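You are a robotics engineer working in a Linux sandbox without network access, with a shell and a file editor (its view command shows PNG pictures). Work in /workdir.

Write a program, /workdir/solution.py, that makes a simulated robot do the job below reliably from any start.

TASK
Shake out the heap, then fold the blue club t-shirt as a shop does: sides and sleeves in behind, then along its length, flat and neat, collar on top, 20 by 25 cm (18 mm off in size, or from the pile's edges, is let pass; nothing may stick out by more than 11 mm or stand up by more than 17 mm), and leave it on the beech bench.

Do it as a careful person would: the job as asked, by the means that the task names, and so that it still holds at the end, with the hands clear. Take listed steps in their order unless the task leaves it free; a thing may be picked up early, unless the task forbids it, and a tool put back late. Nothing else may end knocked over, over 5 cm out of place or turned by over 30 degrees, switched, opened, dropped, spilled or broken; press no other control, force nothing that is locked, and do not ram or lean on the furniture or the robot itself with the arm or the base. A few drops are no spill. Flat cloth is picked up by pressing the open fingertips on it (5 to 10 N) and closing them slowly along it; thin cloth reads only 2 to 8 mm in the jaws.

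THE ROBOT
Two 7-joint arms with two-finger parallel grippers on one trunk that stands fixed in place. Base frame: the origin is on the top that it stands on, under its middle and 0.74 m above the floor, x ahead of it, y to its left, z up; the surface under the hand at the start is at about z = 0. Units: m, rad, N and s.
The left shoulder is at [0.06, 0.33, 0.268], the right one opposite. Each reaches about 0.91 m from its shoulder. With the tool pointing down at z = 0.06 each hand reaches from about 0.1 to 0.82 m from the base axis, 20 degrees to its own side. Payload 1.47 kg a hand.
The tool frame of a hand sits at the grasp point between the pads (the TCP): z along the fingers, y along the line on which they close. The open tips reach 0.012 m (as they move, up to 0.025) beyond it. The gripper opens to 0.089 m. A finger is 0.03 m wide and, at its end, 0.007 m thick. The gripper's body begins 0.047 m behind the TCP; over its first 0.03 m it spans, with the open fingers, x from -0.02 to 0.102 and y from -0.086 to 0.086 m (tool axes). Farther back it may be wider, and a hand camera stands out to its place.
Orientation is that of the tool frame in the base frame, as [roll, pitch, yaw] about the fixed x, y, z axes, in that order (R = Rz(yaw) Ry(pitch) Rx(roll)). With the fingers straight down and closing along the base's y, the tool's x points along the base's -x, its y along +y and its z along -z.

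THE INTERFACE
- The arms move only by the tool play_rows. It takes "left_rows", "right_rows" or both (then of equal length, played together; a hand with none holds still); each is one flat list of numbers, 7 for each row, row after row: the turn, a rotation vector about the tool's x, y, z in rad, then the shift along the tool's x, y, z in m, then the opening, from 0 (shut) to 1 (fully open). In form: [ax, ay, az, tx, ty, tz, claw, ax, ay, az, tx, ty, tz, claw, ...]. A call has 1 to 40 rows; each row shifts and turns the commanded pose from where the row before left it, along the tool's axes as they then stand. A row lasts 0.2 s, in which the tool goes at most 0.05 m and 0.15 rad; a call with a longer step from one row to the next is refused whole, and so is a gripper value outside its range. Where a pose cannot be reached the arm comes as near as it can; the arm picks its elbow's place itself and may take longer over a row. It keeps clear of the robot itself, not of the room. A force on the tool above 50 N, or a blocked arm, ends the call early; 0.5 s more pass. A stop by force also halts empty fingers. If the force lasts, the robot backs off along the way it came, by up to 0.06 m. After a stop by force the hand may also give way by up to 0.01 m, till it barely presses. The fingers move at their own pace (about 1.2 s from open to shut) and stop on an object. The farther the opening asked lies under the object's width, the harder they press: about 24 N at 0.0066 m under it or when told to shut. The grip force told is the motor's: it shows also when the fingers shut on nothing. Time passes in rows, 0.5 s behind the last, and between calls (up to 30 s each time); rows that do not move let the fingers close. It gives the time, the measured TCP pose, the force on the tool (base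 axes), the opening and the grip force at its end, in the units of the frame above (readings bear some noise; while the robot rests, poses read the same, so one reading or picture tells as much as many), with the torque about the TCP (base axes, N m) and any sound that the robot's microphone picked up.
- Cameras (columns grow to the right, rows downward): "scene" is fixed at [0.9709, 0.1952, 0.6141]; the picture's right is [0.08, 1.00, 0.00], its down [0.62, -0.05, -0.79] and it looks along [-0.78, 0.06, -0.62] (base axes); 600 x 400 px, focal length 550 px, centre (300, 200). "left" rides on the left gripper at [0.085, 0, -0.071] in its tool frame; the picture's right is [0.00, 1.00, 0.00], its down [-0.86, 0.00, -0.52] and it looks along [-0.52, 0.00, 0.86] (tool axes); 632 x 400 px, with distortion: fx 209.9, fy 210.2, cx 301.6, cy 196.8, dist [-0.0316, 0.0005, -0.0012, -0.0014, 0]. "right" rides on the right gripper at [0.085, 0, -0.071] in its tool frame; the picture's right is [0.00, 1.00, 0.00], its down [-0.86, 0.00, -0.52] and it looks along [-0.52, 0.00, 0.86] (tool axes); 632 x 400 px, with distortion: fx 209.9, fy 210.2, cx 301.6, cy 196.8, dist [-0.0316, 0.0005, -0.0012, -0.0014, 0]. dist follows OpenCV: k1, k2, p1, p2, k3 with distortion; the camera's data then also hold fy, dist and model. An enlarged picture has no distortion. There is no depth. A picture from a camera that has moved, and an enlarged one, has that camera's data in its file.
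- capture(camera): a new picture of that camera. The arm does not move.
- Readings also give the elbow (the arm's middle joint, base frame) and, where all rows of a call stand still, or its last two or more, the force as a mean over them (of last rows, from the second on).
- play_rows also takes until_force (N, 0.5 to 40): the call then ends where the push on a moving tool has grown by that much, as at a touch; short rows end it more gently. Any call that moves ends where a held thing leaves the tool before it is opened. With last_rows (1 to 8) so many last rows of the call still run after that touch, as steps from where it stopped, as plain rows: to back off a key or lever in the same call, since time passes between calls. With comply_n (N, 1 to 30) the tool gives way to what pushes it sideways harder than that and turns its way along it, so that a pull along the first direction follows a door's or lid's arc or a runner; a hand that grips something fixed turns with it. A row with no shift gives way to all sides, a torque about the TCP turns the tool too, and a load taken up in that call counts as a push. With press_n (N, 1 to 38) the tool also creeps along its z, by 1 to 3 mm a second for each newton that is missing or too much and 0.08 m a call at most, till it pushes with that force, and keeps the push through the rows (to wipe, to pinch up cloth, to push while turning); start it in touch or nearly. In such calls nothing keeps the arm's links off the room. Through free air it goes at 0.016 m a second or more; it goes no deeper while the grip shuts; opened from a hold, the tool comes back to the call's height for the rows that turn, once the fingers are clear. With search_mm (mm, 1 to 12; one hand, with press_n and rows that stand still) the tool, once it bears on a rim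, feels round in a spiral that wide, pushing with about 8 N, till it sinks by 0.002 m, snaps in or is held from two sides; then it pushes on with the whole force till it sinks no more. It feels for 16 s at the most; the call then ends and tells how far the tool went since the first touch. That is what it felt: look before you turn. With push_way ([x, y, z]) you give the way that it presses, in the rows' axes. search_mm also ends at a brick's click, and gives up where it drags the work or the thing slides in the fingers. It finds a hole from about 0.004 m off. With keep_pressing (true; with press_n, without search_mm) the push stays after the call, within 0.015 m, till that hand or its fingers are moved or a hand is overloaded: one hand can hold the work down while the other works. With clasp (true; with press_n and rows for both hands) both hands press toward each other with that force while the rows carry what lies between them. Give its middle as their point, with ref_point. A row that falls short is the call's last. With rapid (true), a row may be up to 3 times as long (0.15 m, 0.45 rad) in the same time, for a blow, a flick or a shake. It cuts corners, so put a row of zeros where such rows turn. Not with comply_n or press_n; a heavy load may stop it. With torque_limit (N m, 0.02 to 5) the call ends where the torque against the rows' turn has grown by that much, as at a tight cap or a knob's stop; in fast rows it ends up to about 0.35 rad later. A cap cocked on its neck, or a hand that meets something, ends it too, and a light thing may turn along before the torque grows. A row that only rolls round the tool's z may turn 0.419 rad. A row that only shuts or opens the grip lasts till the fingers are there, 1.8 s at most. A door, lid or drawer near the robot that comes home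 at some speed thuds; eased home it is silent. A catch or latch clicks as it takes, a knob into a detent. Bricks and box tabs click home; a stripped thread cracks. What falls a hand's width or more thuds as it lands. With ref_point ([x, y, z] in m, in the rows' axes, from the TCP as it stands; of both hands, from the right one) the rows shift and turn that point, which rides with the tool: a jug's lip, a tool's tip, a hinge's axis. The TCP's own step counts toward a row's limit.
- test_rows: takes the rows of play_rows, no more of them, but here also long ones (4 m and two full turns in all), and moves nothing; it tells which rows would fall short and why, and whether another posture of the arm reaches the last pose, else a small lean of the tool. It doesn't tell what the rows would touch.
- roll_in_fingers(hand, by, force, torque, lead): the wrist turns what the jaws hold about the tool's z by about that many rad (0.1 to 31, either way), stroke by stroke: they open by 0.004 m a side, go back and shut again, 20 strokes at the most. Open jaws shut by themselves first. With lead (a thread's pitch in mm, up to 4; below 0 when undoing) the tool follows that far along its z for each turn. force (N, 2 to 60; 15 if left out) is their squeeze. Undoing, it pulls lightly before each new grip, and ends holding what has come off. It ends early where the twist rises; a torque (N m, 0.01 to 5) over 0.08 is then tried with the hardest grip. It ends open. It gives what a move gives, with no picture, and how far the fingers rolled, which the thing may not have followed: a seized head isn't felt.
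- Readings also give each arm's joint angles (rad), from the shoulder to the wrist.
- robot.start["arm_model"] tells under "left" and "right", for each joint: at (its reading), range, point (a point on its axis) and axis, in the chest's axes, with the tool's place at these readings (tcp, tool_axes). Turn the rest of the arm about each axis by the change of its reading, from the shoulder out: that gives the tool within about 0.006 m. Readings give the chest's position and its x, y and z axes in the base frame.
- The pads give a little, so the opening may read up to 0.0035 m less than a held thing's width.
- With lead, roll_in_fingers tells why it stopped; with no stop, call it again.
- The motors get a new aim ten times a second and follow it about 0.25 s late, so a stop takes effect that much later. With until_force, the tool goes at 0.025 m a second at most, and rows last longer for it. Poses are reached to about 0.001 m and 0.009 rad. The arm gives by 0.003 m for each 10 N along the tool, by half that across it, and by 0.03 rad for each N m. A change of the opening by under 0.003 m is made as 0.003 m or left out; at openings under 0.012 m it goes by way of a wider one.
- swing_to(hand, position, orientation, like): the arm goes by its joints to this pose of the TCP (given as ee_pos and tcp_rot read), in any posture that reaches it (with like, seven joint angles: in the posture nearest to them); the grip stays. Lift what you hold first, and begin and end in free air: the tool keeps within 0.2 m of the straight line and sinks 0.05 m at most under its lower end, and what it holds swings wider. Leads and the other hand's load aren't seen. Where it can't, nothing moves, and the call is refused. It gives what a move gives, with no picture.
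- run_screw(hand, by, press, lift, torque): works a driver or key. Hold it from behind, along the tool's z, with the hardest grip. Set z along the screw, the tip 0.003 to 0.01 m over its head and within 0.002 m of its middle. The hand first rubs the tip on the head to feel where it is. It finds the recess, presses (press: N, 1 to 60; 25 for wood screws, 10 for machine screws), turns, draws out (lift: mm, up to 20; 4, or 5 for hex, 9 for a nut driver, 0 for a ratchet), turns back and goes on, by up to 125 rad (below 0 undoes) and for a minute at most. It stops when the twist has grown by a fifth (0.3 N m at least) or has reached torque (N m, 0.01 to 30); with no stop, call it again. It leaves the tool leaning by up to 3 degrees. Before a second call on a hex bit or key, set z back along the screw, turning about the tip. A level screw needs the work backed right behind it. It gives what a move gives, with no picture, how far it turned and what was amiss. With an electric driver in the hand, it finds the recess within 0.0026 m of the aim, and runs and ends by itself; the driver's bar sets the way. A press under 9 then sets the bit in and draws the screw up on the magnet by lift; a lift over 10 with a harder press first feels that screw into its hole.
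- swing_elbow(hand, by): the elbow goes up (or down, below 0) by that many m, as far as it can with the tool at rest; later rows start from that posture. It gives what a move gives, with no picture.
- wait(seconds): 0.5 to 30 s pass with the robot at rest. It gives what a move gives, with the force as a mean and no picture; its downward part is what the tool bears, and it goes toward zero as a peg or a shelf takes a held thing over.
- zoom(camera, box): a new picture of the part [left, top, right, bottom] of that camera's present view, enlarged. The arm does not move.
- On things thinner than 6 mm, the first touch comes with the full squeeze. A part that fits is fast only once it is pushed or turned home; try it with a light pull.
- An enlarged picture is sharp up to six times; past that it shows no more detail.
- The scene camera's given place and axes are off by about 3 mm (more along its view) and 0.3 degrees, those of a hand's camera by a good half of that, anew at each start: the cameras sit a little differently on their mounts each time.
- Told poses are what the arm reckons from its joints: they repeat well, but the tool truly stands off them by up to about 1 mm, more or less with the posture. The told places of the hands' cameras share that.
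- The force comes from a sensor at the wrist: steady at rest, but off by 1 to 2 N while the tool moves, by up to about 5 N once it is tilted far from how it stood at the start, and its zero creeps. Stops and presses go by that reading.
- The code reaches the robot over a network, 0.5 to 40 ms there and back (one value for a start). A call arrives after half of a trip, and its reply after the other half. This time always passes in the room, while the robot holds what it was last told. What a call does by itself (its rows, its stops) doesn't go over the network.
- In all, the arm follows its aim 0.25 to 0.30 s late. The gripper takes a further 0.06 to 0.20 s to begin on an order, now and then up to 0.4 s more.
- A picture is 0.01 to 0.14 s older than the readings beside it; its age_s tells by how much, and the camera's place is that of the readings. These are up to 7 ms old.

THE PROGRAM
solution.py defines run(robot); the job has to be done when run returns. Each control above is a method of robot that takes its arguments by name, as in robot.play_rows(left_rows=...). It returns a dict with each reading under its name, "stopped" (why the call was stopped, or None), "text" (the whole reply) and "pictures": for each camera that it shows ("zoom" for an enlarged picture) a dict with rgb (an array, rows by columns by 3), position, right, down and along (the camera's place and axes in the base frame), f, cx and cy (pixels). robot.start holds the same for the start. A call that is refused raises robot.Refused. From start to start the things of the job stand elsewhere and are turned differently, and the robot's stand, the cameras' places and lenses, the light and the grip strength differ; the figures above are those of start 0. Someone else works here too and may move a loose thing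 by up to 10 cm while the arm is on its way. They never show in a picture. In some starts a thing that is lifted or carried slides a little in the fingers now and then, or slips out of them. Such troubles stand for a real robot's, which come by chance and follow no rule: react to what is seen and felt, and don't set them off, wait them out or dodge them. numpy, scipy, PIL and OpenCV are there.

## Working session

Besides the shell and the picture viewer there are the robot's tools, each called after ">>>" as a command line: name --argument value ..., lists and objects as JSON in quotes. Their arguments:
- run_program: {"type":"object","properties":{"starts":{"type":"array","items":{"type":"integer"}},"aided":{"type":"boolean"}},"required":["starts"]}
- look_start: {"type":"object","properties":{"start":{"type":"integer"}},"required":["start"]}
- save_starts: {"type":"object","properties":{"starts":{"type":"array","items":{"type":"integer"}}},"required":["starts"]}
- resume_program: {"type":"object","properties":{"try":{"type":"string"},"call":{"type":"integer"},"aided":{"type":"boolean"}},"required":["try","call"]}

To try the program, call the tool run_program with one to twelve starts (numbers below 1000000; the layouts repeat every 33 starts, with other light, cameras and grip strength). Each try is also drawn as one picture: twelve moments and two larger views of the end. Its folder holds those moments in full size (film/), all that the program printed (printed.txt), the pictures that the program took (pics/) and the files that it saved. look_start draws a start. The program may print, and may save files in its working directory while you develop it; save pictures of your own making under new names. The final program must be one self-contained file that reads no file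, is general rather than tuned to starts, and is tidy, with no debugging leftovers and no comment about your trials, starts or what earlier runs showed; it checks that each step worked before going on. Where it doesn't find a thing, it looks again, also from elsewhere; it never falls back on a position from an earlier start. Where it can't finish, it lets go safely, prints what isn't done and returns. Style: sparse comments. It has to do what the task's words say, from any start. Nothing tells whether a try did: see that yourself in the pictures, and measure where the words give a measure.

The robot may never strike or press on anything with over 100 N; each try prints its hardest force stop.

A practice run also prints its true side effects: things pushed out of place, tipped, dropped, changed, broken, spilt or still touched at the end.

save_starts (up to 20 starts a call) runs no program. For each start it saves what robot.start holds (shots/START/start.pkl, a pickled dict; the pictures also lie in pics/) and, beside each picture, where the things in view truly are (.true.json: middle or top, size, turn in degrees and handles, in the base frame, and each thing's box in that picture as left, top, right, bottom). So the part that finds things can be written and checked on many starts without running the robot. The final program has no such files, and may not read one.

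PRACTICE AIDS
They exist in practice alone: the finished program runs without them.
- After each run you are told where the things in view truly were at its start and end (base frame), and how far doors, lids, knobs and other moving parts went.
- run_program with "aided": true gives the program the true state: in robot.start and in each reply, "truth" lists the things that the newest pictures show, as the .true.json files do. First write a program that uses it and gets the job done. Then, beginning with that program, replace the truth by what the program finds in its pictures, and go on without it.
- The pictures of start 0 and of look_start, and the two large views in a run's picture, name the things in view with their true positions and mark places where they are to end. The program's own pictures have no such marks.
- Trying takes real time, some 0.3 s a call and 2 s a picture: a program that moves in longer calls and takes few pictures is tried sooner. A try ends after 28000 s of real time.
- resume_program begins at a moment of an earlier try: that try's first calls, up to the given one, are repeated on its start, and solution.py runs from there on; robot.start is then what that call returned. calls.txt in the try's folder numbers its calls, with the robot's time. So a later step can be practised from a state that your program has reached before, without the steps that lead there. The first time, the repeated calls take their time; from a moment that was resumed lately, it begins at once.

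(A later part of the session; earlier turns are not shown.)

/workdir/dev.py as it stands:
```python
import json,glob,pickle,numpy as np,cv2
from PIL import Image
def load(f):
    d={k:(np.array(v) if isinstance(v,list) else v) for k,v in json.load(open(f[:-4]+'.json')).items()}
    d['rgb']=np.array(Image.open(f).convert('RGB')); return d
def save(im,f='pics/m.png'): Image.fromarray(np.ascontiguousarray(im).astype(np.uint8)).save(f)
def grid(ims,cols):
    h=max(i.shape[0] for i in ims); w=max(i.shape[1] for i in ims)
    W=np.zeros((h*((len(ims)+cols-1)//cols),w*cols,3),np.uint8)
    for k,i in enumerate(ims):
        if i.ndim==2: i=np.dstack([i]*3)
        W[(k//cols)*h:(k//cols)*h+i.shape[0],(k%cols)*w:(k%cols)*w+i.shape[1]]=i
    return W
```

```bash
cd /workdir && cat src/d_ops.py
```

```text
PRESS = 7
EMPTY = 0.0007       # jaws narrower than this hold nothing
# Poses of the left hand from which the bench is viewed; the right hand mirrors them.
SURVEYS = np.array([[pose((0.3, 0.15), 0.48, 0, (0.28, 0), 1), pose((0.42, 0.27), 0.48, 0, (0.45, 0), 1),
                     pose((0.28, 0.59), 0.46, 0.5, (0.1, 0.15), 1)],
                    [pose((0.36, 0.42), 0.48, 0.3, (0.4, 0.2), 1), pose((0.32, 0.2), 0.48, 0, (0, 0), 1),
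                     pose((0.45, 0.15), 0.42, -0.4, (0.5, -0.2), 1)]])


def resting(hand, turn=0.25):
    return pose(SHOULDER[hand] + 0.36 * way(turn * SIDE[hand]), 0.33, turn * SIDE[hand], claw=1)


def part(ways, index):
    return {h: w[index] for h, w in ways.items()}


class Handler:
    """Looks at the shirt, picks it up and puts it down."""

    def __init__(self, robot):
        self.arms = Arms(robot)
        self.bench, self.spot, self.held, self.barred = None, None, [], set()

    def survey(self):
        """Maps the bench and finds the shirt on it, from further places if need be."""
        pics = []
        for views in SURVEYS:
            for p in views:
                self.go({h: p * [1, s, 1, s, 1, s, 1] for h, s in SIDE.items()})
                pics += [self.arms.picture(h) for h in HANDS]
            try:
                self.bench = Bench(pics, self.bench)
            except Trouble:
                continue
            self.spot = self.bench.grid.points()[self.bench.shirt].mean(0)
            return
        raise Stuck("the shirt is not to be seen on the bench")

    def view(self, hand):
        out = self.spot - SHOULDER[hand]
        xy = SHOULDER[hand] + unit(out) * np.clip(norm(out) - 0.03, 0.34, 0.52)
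        if norm(xy) < 0.24:
            xy = np.array([np.sqrt(0.24 ** 2 - xy[1] ** 2), xy[1]])
        sight = self.spot - xy - 0.06 * unit(out)
        lean = 0.3 * unit(out) + unit(sight) * np.arctan2(norm(sight), 0.63)
        self.go({other(hand): resting(other(hand)), hand: pose(xy, 0.51, heading(out), lean, 1)})
        return self.arms.picture(hand)

    def go(self, goals):
        travel = self.arms.travel
        return travel(goals) or travel({h: resting(h) for h in HANDS}) and travel(goals)

    def rest(self):
        try:
            self.go({h: resting(h) for h in HANDS})
        except Trouble:
            self.recover()

    def look(self):
        """Views the whole shirt from above with one hand, the other standing aside."""
        arms, grid = self.arms, Grid(*WORLD, 0.004)
        if self.spot is None:
            self.survey()
        for _ in range(3):
            hand = min(HANDS, key=lambda h: abs(norm(self.spot - SHOULDER[h]) - 0.47))
            whole, self.spot = self.view(hand), None
            found = Shape.find(whole, grid)
            xy, near = grid.points()[found], morph(found, cv2.MORPH_DILATE, 3)
            self.spot = (xy.min(0) + xy.max(0)) / 2
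            cut = near & (sample(past_fingers(whole), grid.pixels(whole)) == 0)
            if cut.sum() < 8:
                break
            note("  cut off", cut.sum())  # dev
            self.spot += 0.05 * unit(grid.points()[cut].mean(0) - self.spot)
        pixels = grid.pixels(whole)[near]
        low, size, tile = pixels.min(0), np.ptp(pixels, axis=0), np.array([142, 90])
        count = np.ceil((size - 6) / (tile - 6)).astype(int)
        tiles = []
        for index in np.ndindex(*count):
            corner = low + size / 2 - tile / 2 + (index - (count - 1) / 2) * (tile - 6)
            corner = np.clip(corner, 0, np.array(whole["rgb"].shape[1::-1]) - tile)
            if ((pixels > corner + 3) & (pixels < corner + tile - 3)).all(1).any():
                tiles.append(arms.zoom(hand, [*corner, *(corner + tile)]))
        shape = Shape(whole, tiles)
        self.looks = getattr(self, "looks", 0) + 1  # dev
        pickle.dump((whole, tiles, getattr(arms, "truth", None)), open(f"look{self.looks:02d}.pkl", "wb"))  # dev
        note("LOOK", self.looks, arms.state["clock"], hand, "area", shape.area, [{k: v for k, v in t.items() if k in ("lies_open", "top_z", "own_corners", "neck") or k == "centre" and "tub" in t["name"]} for t in getattr(arms, "truth", [])])  # dev
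        if self.bench.tub_moved([whole, arms.picture(other(hand))]):
            self.survey()
        return shape

    def inspect(self, up):
        """Measures the pile from two places side by side close over it, or else from the usual view."""
        arms, rim = self.arms, np.c_[self.spot + 0.18 * way(np.arange(12) * np.pi / 6), np.full(12, 0.02)]
        for hand in sorted(HANDS, key=lambda h: abs(norm(self.spot - SHOULDER[h]) - 0.55)):
            out = unit(self.spot - SHOULDER[hand])
            xy = SHOULDER[hand] + out * np.clip(norm(self.spot - SHOULDER[hand]) - 0.05, 0.3, 0.68)
            first, second = (pose(xy + s * SIDE[hand] * perp(out), 0.3, heading(out), 0.3 * out, 1) for s in (0.06, -0.06))
            if (knock(self.bench, np.array([first, second])).any()
                    or not self.go({other(hand): resting(other(hand), 0.9), hand: first}) or not arms.can({hand: [second]})):
                continue
            whole = arms.picture(hand)
            pair = [arms.zoom(hand, framing(whole, rim))]
            arms.move({hand: [second]})
            pair.append(arms.zoom(hand, framing(arms.picture(hand), rim)))
            self.piles = getattr(self, "piles", 0) + 1  # dev
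            pickle.dump((whole, pair, up, getattr(arms, "truth", None)), open(f"pile{self.piles:02d}.pkl", "wb"))  # dev
            note("INSPECT", self.piles, arms.state["clock"], hand, [(t["top_z"], norm(np.diff(np.array(t["corners"])[:3, :2], axis=0)).round(3).tolist(), t["corners"], t["own_corners"], t["neck"]) for t in getattr(arms, "truth", []) if "neck" in t])  # dev
            return Pile(Shape(whole, pair, 0.012), up, pair)
        return Pile(self.look(), up)

    def poise(self, ways):
        """Takes the hands over their first poses; gives the ways as the arms can go them from there, or None."""
        for turned in turn_wrists(self.bench, ways)[:2]:
            goals = {h: resting(h, 0.9) for h in HANDS if h not in turned} | hovers(self.bench, part(turned, 0))
            key = np.round([*goals.values(), *part(turned, -1).values()], 2).tobytes()
            if key in self.barred:
                continue
            self.barred.add(key)
            if self.go(goals) and self.arms.can({h: [lifted(w[0], w[0][2] + 0.04), *w] for h, w in turned.items()}):
                self.barred.remove(key)
                return turned

    def pinch(self, poses, grips):
        arms = self.arms
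        arms.move({h: [lifted(p, p[2] + 0.04), p] for h, p in poses.items()})
        count = 1 + int(max(norm(g.shift) for g in grips.values()) / 0.0072)
        paths = {}
        for hand, grip in grips.items():
            p = arms.pose(hand)
            paths[hand] = [p] * 4 + [pose(p[:2] + t * grip.shift, p[2], p[3], p[4:6], (1 - t) * p[6])
                                     for t in np.linspace(0, 1, count + 1)[1:]]
        arms.play(paths, press_n=PRESS)
        self.check_hold(grips)

    def check_hold(self, hands):
        if min(self.arms.gap(h) for h in hands) < EMPTY:
            raise Trouble("the fingers are empty")

    def withdraw(self, ways):
        """Goes the last of their ways with the fingers empty, and from there up into free air."""
        ways = {h: [*w, lifted(w[-1], w[-1][2] + 0.06)] for h, w in ways.items()}
        clear = hovers(self.bench, part(ways, -1))
        try:
            self.arms.move({h: [*w, clear[h]] for h, w in ways.items()})
        except Trouble:
            if any(self.arms.pose(h)[2] < CLEAR_Z - 0.04 for h in ways):
                raise

    def release(self, hands, wipe=np.zeros(2), claw=OPEN):
        """Opens the fingers, drawing them along wipe so that the pinched ridge lies down, and lifts them clear."""
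        ways = {}
        for hand in hands:
            p = self.arms.pose(hand)
            z = max(p[2], 0.025 * norm(p[4:6]) + 0.006)
            ways[hand] = [pose(p[:2] + t * wipe, z, p[3], p[4:6], claw) for t in ((0.1, 0.3, 0.65, 1) if wipe.any() else (0,))]
            ways[hand].append(lifted(ways[hand][-1], z + 0.015))
        self.withdraw(ways)

    def shake(self, ways, count):
        paths = self.arms.paths(ways, 0.08, 0.3)
        for path in paths.values():
            top = path[-1]
            low = lifted(top, top[2] - 0.09)
            path += [top] + [low, low, top, top] * count
        self.arms.play(paths, rapid=True)

    @staticmethod
    def cone_way(hand, start, place):
        yaw = heading(place.trail) + np.pi * round((start[3] - heading(place.trail)) / np.pi)
        shaken = placed(place, 0, 0.35)
        toward = shaken - start[:2]
        points = [start, airborne(hand, start[:2] + unit(toward) * min(0.1, norm(toward)), max(start[2], 0.25), start[3]),
                  airborne(hand, shaken, CONE + 0.04, yaw)]
        return points + [airborne(hand, placed(place, 0, behind), z, yaw) for behind, z in CONE_PATH]

    def lay_cone(self, hand, points):
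        self.shake({hand: points[1:3]}, 2)
        self.check_hold([hand])
        self.arms.move({hand: points[3:]}, 0.06)
        self.release([hand])
        self.spot, self.held = (points[3][:2] + points[-1][:2]) / 2, [points[-1][:2]]

    def cone(self, hold, place):
        """Lifts the shirt by one point, shakes it out and trails it along the bench; False if out of reach."""
        (hand, start), = pinch_poses(self.bench, hold.grips)[0].items()
        ways = self.poise({hand: self.cone_way(hand, start, place)})
        if ways:
            self.pinch(part(ways, 0), hold.grips)
            self.lay_cone(hand, ways[hand])
        return bool(ways)

    @staticmethod
    def carry_ways(hold, place, starts, width):
        """The hands' ways from their pinches: up, over to where the cloth is shaken, and down along the hold's path."""
        top, turn = hold.path[0][1], wrap(heading(place.across) - heading(hold.line))
        middle, shaken = (starts["left"][:2] + starts["right"][:2]) / 2, placed(place, 0, top / 2)
        steps = [(middle + share * (shaken - middle), z, share) for share, z in ((0.05, top / 2), (0.45, top + 0.02), (1, top + 0.04))]
        steps += [(placed(place, 0, behind), z, 1) for behind, z in hold.path]
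        ways = {h: [p] for h, p in starts.items()}
        for (centre, z, share), hand in itertools.product(steps, HANDS):
            xy = centre + SIDE[hand] * width / 2 * way(heading(hold.line) + turn * share)
            p = airborne(hand, xy, z, starts[hand][3] + turn * share)
            ways[hand].append(lifted(p, max(z, 0.005 + 0.025 * norm(p[4:6]))))
        return ways

    def carry(self, hold, place):
        """Lifts the shirt by two points, shakes it out and lays it down at the place; False if out of reach."""
        arms, starts = self.arms, pinch_poses(self.bench, hold.grips)[0]
        span = hold.span if hold.taut else norm(starts["left"][:2] - starts["right"][:2]) + 0.003
        reached = self.poise(self.carry_ways(hold, place, starts, span))
        if not reached:
            return False

        def spanning(width):
            ways = self.carry_ways(hold, place, starts, width)
            return {h: [np.r_[p[:3], q[3], p[4:]] for p, q in zip(ways[h], reached[h])] for h in HANDS}

        self.pinch(part(reached, 0), hold.grips)
        width = min(span, norm(hold.line)) - 0.015 if hold.taut else span
        arms.move(part(spanning(width), slice(1, 4)), 0.08 if hold.taut else 0.045)
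        if hold.taut:
            apart = place.across * (span + 0.07 - width) / 2
            arms.move({h: [arms.pose(h) + np.r_[SIDE[h] * apart, np.zeros(5)]] for h in HANDS}, 0.005, until_force=2.5)
            width = norm(arms.pose("left")[:2] - arms.pose("right")[:2]) - 0.016
            note("  taut", hold.span, norm(hold.line), width + 0.016)  # dev
        ways = spanning(width)
        self.shake(part(ways, slice(3, 4)), hold.shakes)
        self.check_hold(HANDS)
        arms.picture("scene")  # dev
        arms.move({h: [w[4], *w[4:]] for h, w in ways.items()}, 0.045 if hold.taut else 0.035)
        if not hold.taut: [arms.picture(c) for c in ("scene", "left", "right")]  # dev
        self.release(HANDS, -hold.wipe * place.trail)
        self.spot, self.held = placed(place, 0, hold.path[0][1] / 2), [w[-1][:2] for w in ways.values()]
        return True

    def flip(self, fold, plan):
        """Carries an edge over its fold and strokes it flat; False if out of reach."""
        arms, ways = self.arms, self.poise(plan.ways)
        if not ways:
            return False
        self.pinch(part(ways, 0), plan.grips)
        [arms.picture(c) for c in ("left", "right")]  # dev
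        ways = {h: [lifted(p, claw=0) for p in w[1:]] for h, w in ways.items()}
        if fold.kind == "half":
            arms.move(part(ways, slice(3)), 0.025)
            self.check_hold(HANDS)
            arms.picture("scene")  # dev
            seen = [xy for xy in (hem_middle(arms.picture(h), fold.hem, fold.toward) for h in HANDS) if xy is not None]
            hem = np.mean(seen or [fold.hem], 0)
            ways = {h: [fold.following(p, hem) for p in w[3:]] for h, w in ways.items()}
        arms.move(part(ways, slice(-1)), 0.025)
        [arms.picture(c) for c in ("scene", "left", "right")]  # dev
        ahead = np.r_[0.006 * fold.toward, 0, 0, 0, 0, LOOSE]
        strokes = {h: np.linspace(*w[-2:], 4) + ahead for h, w in ways.items()}
        arms.move(part(strokes, slice(1)))
        self.withdraw(part(strokes, slice(1, None)))
        self.spot, self.held = self.spot + (0.03 if fold.kind == "half" else 0.08) * fold.toward, []
        return True

    def pat(self, pile):
        """Presses the pile flat with the fingertips of one hand; False if out of reach."""
        plans = []
        for hand, (ridge, dislike) in itertools.product(HANDS, ((pile.up, 0), (pile.right, 0.01))):
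            poses, cost = upright(self.bench, {hand: (pile.humps(), 0.006, ridge)})
            plans.append((cost.mean() + dislike, hand, poses[hand]))
        for _, hand, poses in sorted(plans, key=lambda plan: plan[0]):
            points = []
            for p in poses:
                p = lifted(p, p[2] + 0.012 * norm(p[4:6]), OPEN)
                points += [lifted(p, 0.06), lifted(p, 0.02), p, p, lifted(p, 0.06)]
            ways = self.poise({hand: points})
            if ways:
                note("PAT", hand, poses[:, :2])  # dev
                self.withdraw(ways)
                return True
        return False

    def drag_tub(self, hand, first, last):
        arms = self.arms
        arms.move({hand: [lifted(first, 0.11)]})
        if arms.move({hand: [first]}, 0.01, until_force=5):
            raise Trouble("the tub's wall is not between the fingers")
        arms.play({hand: [lifted(first, claw=0)]})
        self.check_hold([hand])
        self.bench.tub_home = self.bench.tub_home or self.bench.tub
        arms.move({hand: [last]}, 0.025)
        self.release([hand], claw=0.6)

    def slide_tub(self, worth):
        """Slides the tub by its wall to the free place that is worth most, and maps the bench anew."""
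        goals, plans = self.bench.tub_places(), []
        for cost, hand, first, last in plan_tub(self.bench, goals) if len(goals) else ():
            cost = cost - worth(goals)
            plans.append((cost.min(), hand, [lifted(first, claw=0.6), last[cost.argmin()]]))
        try:
            for cost, hand, points in sorted(plans, key=lambda plan: plan[0])[:8]:
                note("  slide", cost, hand, *points)  # dev
                ways = self.poise({hand: points})
                if ways and abs(ways[hand][1][3] - ways[hand][0][3]) < 0.05:
                    if not self.bench.tub_moved([self.arms.picture(h) for h in HANDS]):
                        self.drag_tub(hand, *ways[hand])
                    break
        except (Trouble, self.arms.robot.Refused) as trouble:
            note("TROUBLE", str(trouble))  # dev
            self.recover()
        self.survey()

    def recover(self):
        """Puts down whatever is still held, and takes the hands clear."""
        arms = self.arms
        holding = [h for h in HANDS if arms.claw[h] < 0.1 and arms.gap(h) > EMPTY and arms.pose(h)[2] > 0.12]
        keeper = max(holding, key=arms.gap, default=None)
        try:
            self.release([h for h in HANDS if h != keeper])
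            if keeper:
                arms.travel({other(keeper): resting(other(keeper), 0.9)})
                for place in plan_cone(self.bench, keeper, HANDS):
                    points = self.cone_way(keeper, arms.pose(keeper), place)
                    if knock(self.bench, np.array(points[1:])).max() < 0.01 and arms.can({keeper: points[1:]}):
                        return self.lay_cone(keeper, points)
                arms.move({keeper: [airborne(keeper, WORK_SPOT, z, arms.pose(keeper)[3]) for z in (0.45, 0.12)]})
                self.release([keeper])
        except (Trouble, arms.robot.Refused) as trouble:
            note("recover:", str(trouble))  # dev
            arms.open_hands()
```

```bash
cd /workdir && cat src/e_main.py
```

```text
CRAMPED = 0.06       # cost of the best folding site beyond which the tub is in the way
MOST_MOVES = 60
ONE_FOLDING = 12     # moves that starting afresh may take


class Folder(Handler):
    """Decides from each look what to do next."""

    def __init__(self, robot):
        super().__init__(robot)
        self.sites, self.tee, self.done, self.failed, self.slides = None, None, [None], [], 0

    def survey(self):
        super().survey()
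        self.sites = None

    def make_room(self):
        """Finds where the folds can be made, sliding the tub aside if there is no such place."""
        while self.sites is None:
            self.sites = fold_sites(self.bench)
            bench = self.bench
            home = bench.tub_home or bench.tub
            if min(self.sites.values()) > CRAMPED and bench.tub and norm(bench.tub[0] - home[0]) < 0.04 and self.slides < 3:
                self.slides += 1
                self.slide_tub(lambda xy: dot(xy, unit(home[0] - WORK_SPOT)))

    def restore_tub(self):
        """Slides the tub back if it was moved; tells whether it is in its place."""
        home = self.bench and self.bench.tub_home
        if not home:
            return True
        self.survey()
        for _ in range(4):
            if self.bench.tub is None:
                self.survey()
            elif norm(self.bench.tub[0] - home[0]) > 0.025:
                self.slide_tub(lambda xy: -10 * norm(xy - home[0]))
        return bool(self.bench.tub) and norm(self.bench.tub[0] - home[0]) < 0.045

    def repeats(self, kind):
        return len(list(itertools.takewhile(lambda k: k == kind, self.done[::-1])))

    def detour(self, site):
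        """What folding at this site costs over the best one, counted in moves."""
        return 30 * (self.sites[site] - min(self.sites.values()))

    def identify(self, shape):
        """How the shirt lies, if that can be told."""
        if self.done[-1] in ("first", "second"):
            tee = self.tee.snug(shape)
            tee.rate(shape)
            note("  expected", tee.score, tee.spill, tee.front)  # dev
            if tee.spill < 0.006:
                return tee
        if self.done[-1] not in ("cone", None) and shape.area > 0.07:
            tee = recognise(shape)
            note("  tee", tee.score, tee.front, tee.printed * 1e3)  # dev
            if tee.score > 0.6:
                return tee

    def folds(self, shape, tee):
        """The folds that the shirt is ready for."""
        if len(self.failed) >= 6:
            return
        if self.done[-1] in ("first", "second") and tee and self.repeats("second") < 3:
            yield half_fold(shape, self.tee.up) or second_side(shape, self.tee)
        if tee and tee.front:
            holds = [hold for side in (tee, tee.other_side()) for hold in first_sides(shape, side)]
            for hold in sorted(holds, key=lambda hold: self.sites[hold.site]):
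                note("  first", hold.site, self.detour(hold.site), float(pinch_poses(self.bench, hold.grips)[1]))  # dev
                if self.detour(hold.site) < 1.2 and pinch_poses(self.bench, hold.grips)[1] < 0.07:
                    yield hold

    def side_holds(self, shape, tee):
        """Holds by one side, each with the number of moves that the job is then likely to take."""
        doubt = np.interp(tee.score, (0.6, 0.85), (1, 0)) * (self.done[-1] not in ("first", "second"))
        doubt += 0.7 * over(self.repeats("side"), 2)
        for side in (tee, tee.other_side()):
            for (a, hem), (b, top) in itertools.product(*side_anchors(shape, side)):
                stale = sum(norm(grip.xy - xy) < 0.04 for grip in (hem, top) for xy in self.held) * (self.done[-1] == "side")
                risk = 2 * (1 - min(a, b)) + 0.5 * (1 - max(a, b)) + 12 * abs(hem.own[0] - top.own[0]) + 0.35 * stale
                for pair, swap in itertools.product(((hem, top), (top, hem)), (False, True)):
                    hold = SideHold(*pair, side, swap)
                    hand, turn = hold.site
                    ahead = min(self.detour((hand, turn)), 1 + self.detour((hand, -turn)), 2.5)
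                    if min(a, b) > 0.25:
                        yield 4 + ahead + doubt + risk, hold

    def blind_holds(self, shape):
        """Holds by corners, the farther from where the shirt last hung the better."""
        corners, held = shape.corners, self.held
        if len(held) == 2:
            depths = [abs(dot(c.xy - held[0], perp(unit(held[0] - held[1])))) for c in corners]
        else:
            depths = [norm(c.xy - (held[0] if held else shape.middle)) for c in corners]
        ends = [min(corners, key=lambda c: norm(c.xy - xy)) for xy in held]
        for corner, depth in zip(corners, depths):
            stale = 1 - (depth / max(depths)) ** 3 * np.interp(corner.turn, (0.6, 1.5), (0.7, 1))
            for hand in HANDS:
                yield 6.5 + stale, Cone(hand, corner_grip(corner))
            for end, s in itertools.product(ends, (1, -1)):
                span = norm(corner.xy - end.xy)
                if len(held) == 1:
                    moves = 5.3 + np.interp(span, (0.3, 0.4, 0.5), (9, 2.2, 0))
                else:
                    moves = 5.9 + np.interp(span, (0.15, 0.28, 0.38, 0.5), (9, 0, 0, 0.3)) + 20 * over(0.17, depth) + 0.4 * (self.repeats("blind") - 1)
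                if moves < 8:
                    yield moves + 2 * stale, BlindHold(*(corner_grip(c) for c in (corner, end)[::s]))

    def spreads(self, shape, tee):
        """The holds that may open the shirt further, most promising first."""
        queue, laying = [], {}
        for moves, hold in [*self.blind_holds(shape), *(self.side_holds(shape, tee) if tee else ())]:
            cost = pinch_poses(self.bench, hold.grips)[1]
            tried = sum(norm(g.xy - xy) < 0.015 for g in hold.grips.values() for xy in self.failed)
            if cost < (0.25 if hold.kind == "cone" else 0.1):
                queue.append((moves + 15 * cost + 0.6 * tried + 1.5 * bool(tee and hold.kind != "side"), hold))
        while queue:
            queue.sort(key=lambda option: option[0] + 6 * laying.get(option[1].sort, 0))
            hold = queue[0][1]
            if hold.sort in laying:
                note("  option", hold.sort, float(queue[0][0]), float(laying[hold.sort]), *[x for g in hold.grips.values() for x in (g.xy, g.own)])  # dev
                yield queue.pop(0)[1]
            else:
                laying[hold.sort] = hold.plans(self.bench)[0].cost
                note("    planned", hold.sort, float(queue[0][0]), float(laying[hold.sort]))  # dev

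    def act(self, shape):
        """Makes the best move that the arms can reach."""
        tee = self.identify(shape)
        for hold in itertools.islice(itertools.chain(filter(None, self.folds(shape, tee)), self.spreads(shape, tee)), 16):
            make = self.flip if isinstance(hold, Flip) else self.cone if isinstance(hold, Cone) else self.carry
            plans = hold.plans(self.bench)[:3]
            for plan in plans:
                note("  try", hold.kind, float(plan.cost), *(plan[1:] if isinstance(plan, Place) else [x for w in plan.ways.values() for x in (w[0], w[-1])]))  # dev
                try:
                    if not make(hold, plan):
                        continue
                except Trouble:
                    self.failed += [g.xy for g in getattr(plan, "grips", hold.grips).values()]
                    raise
                note("DID", hold.kind, self.arms.state["clock"])  # dev
                if hold.kind == "first":
                    self.tee = hold.laid(plan)
                self.done, self.failed = self.done + [hold.kind], []
                return
            if isinstance(hold, (Flip, FirstSide)):
                self.bench.shunned.append(self.tee if isinstance(hold, Flip) else hold.laid(plans[0]))
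                self.sites = fold_sites(self.bench)
        raise Trouble("no part of the shirt is within reach")

    def finish(self):
        """Pats the pile flat, unless it is past mending; gives its worst measure as a share of what is let pass."""
        pile = self.inspect(-self.tee.up)
        for patted in range(3):
            self.spot = pile.middle
            if pile.off_size > 0.035 or pile.proud.max() > 0.025 or np.abs(pile.collar).max() > 0.03:
                break
            if patted and pile.rise.max() < 0.012 or not self.pat(pile):
                break
            pile = self.inspect(pile.up)
        self.side_views()  # dev
        return pile.flaw()

    def side_views(self):  # dev
        pic = self.arms.picture("scene")  # dev
        c = np.clip(project(pic, np.r_[self.spot, 0]), (105, 70), (495, 330))  # dev
        self.arms.zoom("scene", [*(c - (105, 70)), *(c + (105, 70))])  # dev

    def work(self):
        """Spreads and folds the shirt until its pile is neat; False if it never is."""
        for moves_left in range(MOST_MOVES, 0, -1):
            try:
                if self.bench is None:
                    self.survey()
                self.make_room()
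                shape = self.look()
                if self.done[-1] == "half":
                    flaw = self.finish()
                    note("GOOD" if flaw < 0.9 else "BAD", flaw)  # dev
                    if AGAIN and time.time() - T0 < LIMIT - 1500: flaw = 2  # dev
                    if flaw < 0.9 or moves_left < ONE_FOLDING:
                        return flaw < 1
                    self.done.append("rejected")
                    continue
                self.make_room()
                if self.done[-1] in ("first", "second"): self.side_views()  # dev
                if time.time() - T0 > LIMIT + 900 * (self.done[-1] in ("first", "second")): break  # dev
                self.act(shape)
            except (Trouble, self.arms.robot.Refused) as trouble:
                note("TROUBLE", str(trouble))  # dev
                self.recover()
        return False


LIMIT, AGAIN = 4500, True  # dev
def run(robot):
    folder = Folder(robot)
    try:
        if not folder.work():
            print("Not done: the shirt is not folded neatly.")
        if not folder.restore_tub():
            print("Not done: the tub is not back in its place.")
    except Stuck as stuck:
        print(f"Not done: {stuck}.")
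    folder.rest()
```

```bash
cd /workdir && cat t_big.py && for s in 33 34 35 37 40 42 43 44 46 52 54 65; do echo "=== $s"; grep -E "DID|FIRST|STRIP|TROUBLE|BAD|GOOD" runs/025_start$s/log.txt | cut -c1-150 | tr '\n' ';' | sed 's/;/\n/g' | head -60; done
```

```text
from t_looks import *
px=int(sys.argv[1]); span=float(sys.argv[2]); cols=int(sys.argv[3])
fs=[a if a.endswith('.pkl') else 'runs/%s_start%s/look%02d.pkl'%(*a.split(':')[:2],int(a.split(':')[2])) for a in sys.argv[4:]]
save(grid([view(f,px,span) for f in fs],cols))
=== 33
[423] DID cone 98.7
[650] DID cone 127.5
[887] DID blind 162.6
[1153] DID side 200.7
[1512] DID first 242.4
[1535] STRIP [0.292, 0.467] [0.019, 0.005, 0.071, 0.021] 1.046 [[-0.155, 0.146], [-0.145, 0.146], [-0.145, 0.137], [-0.146, 0.207], [-0.165, 0.189]]
[1535] FIRST 0.874 0.015 [-0.116, -0.099] 0.006 [0.264, 0.37]
[1845] DID side 280.8
[2140] DID first 321.5
[2157] STRIP [0.277, 0.477] [0.004, 0.006, 0.083, 0.016] 1.048 [[-0.142, 0.139], [-0.14, 0.137], [-0.138, 0.136], [-0.137, 0.218], [-0.138, 0.17]]
[2157] FIRST 0.942 0.002 [-0.103, -0.09] 0.011 [0.263, 0.366]
[2274] DID second 346.1
[2296] STRIP [0.2, 0.482] [0.001, 0.006, 0.001, 0.013] 1.001 [[-0.101, 0.1], [-0.1, 0.101], [-0.099, 0.1], [-0.1, 0.098], [-0.101, 0.101]]
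[2360] TROUBLE the fingers are empty
[2391] STRIP [0.2, 0.477] [0.001, 0.006, 0.001, 0.015] 1.001 [[-0.101, 0.1], [-0.1, 0.101], [-0.1, 0.101], [-0.102, 0.099], [-0.1, 0.1]]
[2728] TROUBLE a hand fell short
[2796] STRIP [0.21, 0.218] [0.001, 0.006, 0.002, 0.015] 0.992 [[-0.104, 0.106], [-0.106, 0.105], [-0.102, 0.107]]
[3061] DID cone 440.4
[3230] DID cone 469.6
[3497] DID blind 506.2
[3783] DID side 543.9
[4046] DID blind 581.5
[4361] DID side 619.8
[4612] DID blind 653.8
=== 34
[221] DID cone 55.3
[514] DID blind 91.3
[944] DID side 199.3
[1203] DID side 242.9
[1727] DID first 330.7
[1753] STRIP [0.258, 0.465] [0.095, 0.004, 0.025, 0.022] 1.077 [[-0.125, 0.123], [-0.126, 0.119], [-0.13, 0.128], [-0.213, 0.138], [-0.185, 0.154]]
[1753] FIRST 0.754 0.01 [-0.06, -0.098] 0.011 [0.273, 0.372]
[2021] DID side 369.0
[2328] DID first 411.8
[2350] STRIP [0.281, 0.468] [0.087, 0.006, 0.015, 0.019] 1.028 [[-0.108, 0.155], [-0.139, 0.131], [-0.141, 0.134], [-0.223, 0.142], [-0.182, 0.153]]
[2350] FIRST 0.613 0.022 [-0.095, -0.104] 0.004 [0.265, 0.371]
[2766] DID side 454.9
[3070] DID first 496.9
[3092] STRIP [0.277, 0.47] [0.088, 0.008, 0.013, 0.018] 1.039 [[-0.118, 0.143], [-0.136, 0.132], [-0.139, 0.134], [-0.225, 0.142], [-0.174, 0.151]]
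[3092] FIRST 0.701 0.012 [-0.084, -0.109] 0.008 [0.263, 0.368]
[3313] DID side 538.3
[3644] DID first 582.5
[3667] STRIP [0.273, 0.472] [0.091, 0.006, 0.012, 0.019] 1.035 [[-0.109, 0.131], [-0.13, 0.134], [-0.137, 0.136], [-0.225, 0.14], [-0.176, 0.148]]
[3667] FIRST 0.627 0.004 [-0.074, -0.111] 0.012 [0.265, 0.371]
[3982] DID side 625.3
[4299] DID first 671.3
[4318] STRIP [0.27, 0.468] [0.087, 0.01, 0.014, 0.021] 1.036 [[-0.1, 0.133], [-0.128, 0.132], [-0.136, 0.135], [-0.219, 0.139], [-0.174, 0.149]]
[4318] FIRST 0.529 0.004 [-0.076, -0.102] 0.012 [0.264, 0.37]
[4614] DID side 712.0
=== 35
[493] DID cone 102.3
[717] DID cone 132.9
[932] DID cone 165.8
[1115] DID cone 195.3
[1429] DID blind 227.4
[1697] DID cone 267.9
[1989] DID blind 304.4
[2220] DID side 343.9
[2500] TROUBLE a hand fell short
[3065] DID blind 426.3
[3291] DID blind 462.9
[3482] DID cone 497.9
[3725] DID blind 531.1
[3990] DID side 574.0
[4297] DID first 619.6
[4313] STRIP [0.247, 0.462] [0.092, 0.01, 0.018, 0.024] 1.082 [[-0.117, 0.12], [-0.121, 0.115], [-0.124, 0.123], [-0.21, 0.128], [-0.186, 0.142]]
[4313] FIRST 0.601 0.008 [-0.051, -0.082] 0.012 [0.269, 0.372]
[4622] DID side 659.3
=== 37
[234] DID cone 56.0
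[548] DID blind 91.1
[796] DID blind 125.2
[1058] DID blind 164.2
[1432] DID side 207.1
[1763] DID side 246.6
[2139] DID first 295.4
[2160] STRIP [0.282, 0.46] [0.007, 0.01, 0.07, 0.017] 1.031 [[-0.149, 0.14], [-0.141, 0.142], [-0.139, 0.137], [-0.141, 0.201], [-0.148, 0.168]]
[2160] FIRST 0.475 0.007 [-0.11, -0.087] 0.004 [0.26, 0.371]
[2318] DID second 322.4
[2333] STRIP [0.203, 0.47] [0.009, 0.006, 0.003, 0.011] 0.98 [[-0.111, 0.102], [-0.102, 0.104], [-0.099, 0.102], [-0.099, 0.095], [-0.102, 0.094]]
[2617] DID half 352.4
[3015] BAD 3.765
[3209] DID cone 461.6
[3428] DID cone 493.3
[3639] DID cone 527.7
[3942] DID blind 566.3
[4188] DID side 605.3
[4483] DID side 674.9
[4731] DID side 713.4
=== 40
[419] DID cone 97.4
[641] DID cone 129.2
[916] DID blind 165.3
[1188] DID side 206.3
[1517] DID side 246.1
[1975] DID side 333.7
[2116] TROUBLE stopped in row 7 (left hand): the arm was blocked (arm near the other arm)
 the commanded pose is now the measured one
[2709] DID blind 415.7
[3066] DID side 452.2
[3280] TROUBLE a hand fell short
[3828] DID blind 542.5
[4121] DID side 584.1
[4416] DID side 626.7
[4589] TROUBLE a hand fell short
=== 42
[414] DID cone 97.9
[635] DID cone 127.6
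[852] DID blind 159.5
=== 43
[385] DID cone 100.5
[611] DID cone 132.1
[797] DID cone 163.7
[1081] DID blind 201.5
[1423] DID side 251.3
[1706] DID first 293.7
[1731] STRIP [0.28, 0.471] [0.086, 0.011, 0.008, 0.02] 1.062 [[-0.142, 0.146], [-0.138, 0.139], [-0.139, 0.138], [-0.221, 0.14], [-0.18, 0.147]]
[1731] FIRST 0.878 0.005 [-0.103, -0.098] 0.009 [0.266, 0.369]
[1869] DID second 318.7
[1882] STRIP [0.196, 0.478] [0.002, 0.005, 0.009, 0.013] 0.988 [[-0.098, 0.105], [-0.1, 0.097], [-0.099, 0.096], [-0.096, 0.097], [-0.092, 0.103]]
[2094] DID half 348.6
[2124] BAD 2.765
[2327] DID cone 390.7
[2621] DID cone 421.2
[2943] DID blind 455.6
[3146] DID side 494.1
[3409] DID side 533.2
[3673] DID side 576.5
[3946] DID first 615.8
[3965] STRIP [0.319, 0.472] [0.063, 0.007, 0.022, 0.019] 0.962 [[-0.165, 0.18], [-0.15, 0.161], [-0.123, 0.157], [-0.213, 0.154], [-0.178, 0.156]]
[3965] FIRST 0.414 0.009 [-0.167, -0.047] 0.057 [0.298, 0.325]
[4258] DID side 658.4
[4551] DID first 699.8
[4572] STRIP [0.278, 0.474] [0.096, 0.007, 0.008, 0.013] 1.051 [[-0.14, 0.147], [-0.139, 0.14], [-0.167, 0.138], [-0.235, 0.136], [-0.16, 0.138]]
[4572] FIRST 0.563 0.004 [-0.109, -0.082] 0.036 [0.28, 0.335]
[4816] DID side 740.1
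=== 44
[349] DID cone 99.7
[563] DID cone 131.0
[826] DID blind 169.4
[1080] DID side 208.0
[1395] DID side 246.2
[1710] DID first 283.4
[1738] STRIP [0.272, 0.474] [0.01, 0.002, 0.092, 0.016] 1.07 [[-0.135, 0.137], [-0.135, 0.135], [-0.136, 0.136], [-0.138, 0.225], [-0.145, 0.175]]
[1738] FIRST 0.905 0.005 [-0.09, -0.1] 0.009 [0.268, 0.367]
[1901] DID second 311.6
[1919] STRIP [0.196, 0.478] [0.005, 0.007, 0.002, 0.01] 1.0 [[-0.099, 0.095], [-0.098, 0.099], [-0.098, 0.1], [-0.098, 0.098], [-0.103, 0.094]]
[1979] TROUBLE the fingers are empty
[2015] STRIP [0.197, 0.475] [0.006, 0.007, 0.002, 0.011] 0.997 [[-0.099, 0.095], [-0.098, 0.099], [-0.098, 0.1], [-0.098, 0.099], [-0.105, 0.094]]
[2192] DID half 366.4
[2661] BAD 3.294
[2989] DID cone 480.4
[3172] DID cone 509.2
[3451] DID blind 548.0
[3756] DID blind 588.6
[3990] DID cone 620.7
[4296] DID blind 658.6
[4610] DID side 703.9
=== 46
[386] DID cone 99.2
[748] DID blind 137.5
[984] DID side 175.8
[1489] DID side 301.9
[1675] TROUBLE stopped in row 14 (left hand): the arm was blocked (arm near the other arm)
 the commanded pose is now the measured one
[2157] DID cone 379.2
[2380] DID cone 410.5
[2892] DID blind 458.2
[3160] DID side 498.7
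[3430] DID side 537.0
[3684] DID side 573.0
[3982] DID side 614.5
[4238] DID side 651.5
[4567] DID first 693.7
[4590] STRIP [0.277, 0.472] [0.092, 0.007, 0.012, 0.018] 1.072 [[-0.137, 0.14], [-0.139, 0.137], [-0.138, 0.139], [-0.224, 0.142], [-0.186, 0.151]]
[4590] FIRST 0.857 0.005 [-0.096, -0.104] 0.009 [0.27, 0.37]
[4717] DID second 720.5
[4736] STRIP [0.198, 0.476] [0.01, 0.004, 0.007, 0.012] 1.0 [[-0.109, 0.106], [-0.102, 0.099], [-0.098, 0.097], [-0.097, 0.097], [-0.095, 0.102]]
[4886] DID half 749.2
[5120] BAD 3.294
=== 52
[394] DID cone 101.5
[671] DID blind 136.6
[951] DID side 178.2
[1239] DID first 222.9
[1261] STRIP [0.278, 0.466] [0.081, 0.014, 0.014, 0.019] 1.057 [[-0.139, 0.147], [-0.139, 0.135], [-0.138, 0.131], [-0.211, 0.14], [-0.185, 0.153]]
[1261] FIRST 0.832 0.012 [-0.098, -0.093] 0.008 [0.265, 0.371]
[1654] DID side 263.8
[1986] DID first 307.9
[2005] STRIP [0.284, 0.475] [0.087, 0.004, 0.005, 0.016] 1.054 [[-0.14, 0.143], [-0.14, 0.141], [-0.143, 0.14], [-0.226, 0.141], [-0.183, 0.147]]
[2005] FIRST 0.912 0.004 [-0.102, -0.108] 0.004 [0.262, 0.37]
[2140] DID second 334.5
[2157] STRIP [0.194, 0.48] [0.003, 0.004, 0.004, 0.012] 1.0 [[-0.099, 0.1], [-0.099, 0.097], [-0.097, 0.096], [-0.097, 0.096], [-0.096, 0.099]]
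[2493] DID side 406.2
[2890] DID first 446.1
[2912] STRIP [0.287, 0.471] [0.08, 0.009, 0.007, 0.019] 1.037 [[-0.146, 0.15], [-0.132, 0.143], [-0.135, 0.144], [-0.22, 0.143], [-0.177, 0.145]]
[2912] FIRST 0.756 0.005 [-0.109, -0.092] 0.014 [0.27, 0.361]
[3045] DID second 471.6
[3060] STRIP [0.188, 0.479] [0.003, 0.005, 0.006, 0.015] 0.996 [[-0.097, 0.1], [-0.095, 0.093], [-0.094, 0.094], [-0.093, 0.094], [-0.09, 0.094]]
[3228] DID half 501.7
[3589] BAD 3.294
[3816] DID cone 606.8
[4022] DID cone 635.8
[4253] DID cone 664.6
[4519] DID blind 698.4
=== 54
[417] DID cone 101.2
[626] DID cone 133.7
[839] DID cone 194.1
[1110] DID blind 231.0
[1405] DID side 265.7
[1728] DID side 307.3
[1990] DID first 345.8
[2008] STRIP [0.275, 0.477] [0.009, 0.006, 0.089, 0.015] 1.056 [[-0.136, 0.138], [-0.133, 0.137], [-0.137, 0.134], [-0.139, 0.224], [-0.147, 0.175]]
[2008] FIRST 0.92 0.004 [-0.089, -0.101] 0.009 [0.267, 0.363]
[2145] DID second 373.7
[2161] STRIP [0.196, 0.482] [0.006, 0.007, 0.001, 0.011] 0.994 [[-0.099, 0.097], [-0.095, 0.099], [-0.098, 0.099], [-0.099, 0.097], [-0.104, 0.096]]
[2491] DID side 425.2
[2861] DID first 464.2
[2880] STRIP [0.291, 0.475] [0.088, 0.007, 0.016, 0.018] 1.06 [[-0.143, 0.146], [-0.146, 0.142], [-0.145, 0.145], [-0.225, 0.149], [-0.187, 0.161]]
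[2880] FIRST 0.927 0.007 [-0.106, -0.12] 0.009 [0.265, 0.371]
[3129] DID side 502.5
[3408] DID first 546.4
[3426] STRIP [0.283, 0.472] [0.092, 0.008, 0.005, 0.019] 1.064 [[-0.14, 0.145], [-0.141, 0.14], [-0.142, 0.142], [-0.233, 0.142], [-0.177, 0.146]]
[3426] FIRST 0.87 0.004 [-0.103, -0.107] 0.009 [0.268, 0.365]
[3566] DID second 574.9
[3585] STRIP [0.192, 0.477] [0.002, 0.004, 0.003, 0.013] 0.995 [[-0.094, 0.098], [-0.097, 0.094], [-0.098, 0.096], [-0.096, 0.096], [-0.095, 0.099]]
[3786] DID side 617.2
[4085] DID first 661.8
[4106] STRIP [0.284, 0.468] [0.074, 0.007, 0.007, 0.02] 1.041 [[-0.143, 0.148], [-0.141, 0.141], [-0.137, 0.14], [-0.216, 0.139], [-0.159, 0.149]]
[4106] FIRST 0.71 0.008 [-0.11, -0.093] 0.02 [0.256, 0.353]
[4284] DID second 688.5
[4299] STRIP [0.193, 0.473] [0.004, 0.002, 0.009, 0.018] 0.998 [[-0.094, 0.099], [-0.098, 0.095], [-0.098, 0.096], [-0.096, 0.097], [-0.094, 0.105]]
[4522] DID half 717.4
[4837] BAD 3.353
=== 65
[390] DID cone 100.4
[695] DID blind 135.8
[986] DID blind 172.1
[1210] DID cone 205.2
[1536] DID blind 238.9
[1856] DID blind 285.1
[2100] DID side 324.5
[2233] TROUBLE the fingers are empty
```

```bash
cd /workdir && tail -5 runs/025_start42/log.txt | cut -c1-250; tail -5 runs/025_start42/printed.txt | cut -c1-250;  tail -5 runs/025_start65/printed.txt| cut -c1-250; grep -E "LOOK|DID" runs/025_start34/log.txt | cut -c1-90; cat t_looks.py
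```

```text
[859]    swing 164.3 l [0.441, 0.077, 0.509, -0.591, 0.205, -0.144, 0.5] [0.6, -0.1, -0.0, 1.3, 0.0, 1.7, -0.0] 
[861]    play 166.6 1 {} r [0.409, -0.419, 0.33] 0.088 [0.2, 0.1, 0.1] [-0.2, -0.4, -0.0, 2.1, -0.0, 1.5, 0.0] -0.0 l [0.44, 0.077, 0.51] 0.088 [0.1, -0.3, 0.4] [0.6, -0.1, -0.0, 1.3, -0.0, 1.7, -0.0] 0.08 
[865] LOOK 4 166.6 left area 0.078 [{}, {'top_z': 0.04, 'own_corners': [[0.422, 0.1, 0.002], [0.658, 0.313, 0.016], [0.568, -0.003, 0.018], [0.623, -0.201, 0.028]], 'lies_open': 0.43, 'neck': [0.638, -0.182, 0.027]}]
[867]   tub check 0.40513578 0.40513578 [0.002, -0.002]
[869]   tee 0.614 False 0.0
                ~~~~~~~~~~~^^^^^^^^^^^^^^
  File "solution.py", line 1583, in detour
    return 30 * (self.sites[site] - min(self.sites.values()))
                 ~~~~~~~~~~^^^^^^
KeyError: ('right', 0)
                ~~~~~~~~~~~^^^^^^^^^^^^^^
  File "solution.py", line 1583, in detour
    return 30 * (self.sites[site] - min(self.sites.values()))
                 ~~~~~~~~~~^^^^^^
KeyError: ('right', 0)
[99] LOOK 1 32.1 left area 0.032 [{}, {'top_z': 0.088, 'own_corners': [[0.186, -0.125, 0.0
[221] DID cone 55.3
[234] LOOK 2 61.6 left area 0.059 [{}, {'top_z': 0.041, 'own_corners': [[0.36, 0.0, 0.002]
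[514] DID blind 91.3
[532] LOOK 3 100.3 right area 0.119 [{}, {'top_z': 0.038, 'own_corners': [[0.381, -0.273, 
[944] DID side 199.3
[967] LOOK 4 208.6 left area 0.167 [{}, {'top_z': 0.033, 'own_corners': [[0.585, 0.115, 0.
[1203] DID side 242.9
[1220] LOOK 5 249.1 left area 0.163 [{}, {'top_z': 0.031, 'own_corners': [[0.66, -0.01, 0.
[1727] DID first 330.7
[1748] LOOK 6 338.6 left area 0.129 [{}, {'top_z': 0.024, 'own_corners': [[0.215, -0.094, 
[2021] DID side 369.0
[2037] LOOK 7 376.3 left area 0.135 [{}, {'top_z': 0.032, 'own_corners': [[0.23, 0.01, 0.0
[2328] DID first 411.8
[2346] LOOK 8 420.3 left area 0.135 [{}, {'top_z': 0.034, 'own_corners': [[0.255, -0.186, 
[2766] DID side 454.9
[2786] LOOK 9 462.4 left area 0.133 [{}, {'top_z': 0.028, 'own_corners': [[0.212, 0.014, 0
[3070] DID first 496.9
[3088] LOOK 10 504.8 left area 0.135 [{}, {'top_z': 0.034, 'own_corners': [[0.246, -0.186,
[3313] DID side 538.3
[3329] LOOK 11 545.7 left area 0.132 [{}, {'top_z': 0.034, 'own_corners': [[0.188, 0.07, 0
[3644] DID first 582.5
[3663] LOOK 12 591.0 left area 0.134 [{}, {'top_z': 0.038, 'own_corners': [[0.228, -0.137,
[3982] DID side 625.3
[3998] LOOK 13 632.8 left area 0.129 [{}, {'top_z': 0.039, 'own_corners': [[0.174, 0.044, 
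[4299] DID first 671.3
[4315] LOOK 14 679.0 left area 0.131 [{}, {'top_z': 0.03, 'own_corners': [[0.22, -0.142, 0
[4614] DID side 712.0
[4634] LOOK 15 720.7 left area 0.127 [{}, {'top_z': 0.028, 'own_corners': [[0.183, 0.045, 
from dev import *
import sys,time,os
exec(''.join(open(f'src/{f}.py').read() for f in ('a_base','b_see','b_tee')).replace('open("log.txt", "a")','sys.stdout'))
def shirt(T):
    T=T["things"] if isinstance(T,dict) else T
    return ([t for t in T if "t-shirt" in t["name"]] or [None])[0]
def view(f,px=250,span=0.7):
    c=f[:-4]+'_shape.npz'
    whole,tiles,T=pickle.load(open(f,'rb'))[:3]
    s=Shape(whole,tiles)
    mid=(s.outline.min(0)+s.outline.max(0))/2
    g=Grid(mid-span/2,mid+span/2,span/px)
    i=s.grid.index(g.points()).astype(np.float32)
    k=span/px/s.grid.cell
    im=cv2.remap(cv2.GaussianBlur(s.rgb,(0,0),k/3),i[...,1],i[...,0],cv2.INTER_LINEAR,borderValue=(90,90,90))
    im=np.ascontiguousarray(np.clip((im/255)**0.7*255,0,255).astype(np.uint8)[::-1,::-1])
    P=lambda p: tuple(int(x) for x in (np.array(g.shape)-1-g.index(np.array(p[:2])))[::-1])
    t=shirt(T) if T else None
    if t:
        for p,c in zip(t['own_corners']+[t['neck']],[(255,0,0),(255,0,0),(0,255,0),(0,255,0),(255,255,0)]): cv2.circle(im,P(p),3,c,1)
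    cv2.putText(im,f.split('/')[1].replace('start','')+' '+f[-6:-4]+(' %.2f'%t['lies_open'] if t else '')+' %.3f'%s.area,(2,11),0,.4,(255,255,255),1)
    return im
if __name__=='__main__':
    px=int(sys.argv[1]); rows=[]
    for d in sys.argv[2:]:
        rows.append([view(f,px) for f in sorted(glob.glob(d+'/look*.pkl'))])
    n=min(max(map(len,rows)),8)
    save(grid([r[i] if i<len(r) else r[0]*0 for r in rows for i in range(max(map(len,rows)))],max(map(len,rows))))
```

```bash
cd /workdir && python t_big.py 380 0.7 4 025:34:{4,5,6,7,8,9,10,11,12,13,14,15}
```

```text
(no output)
```

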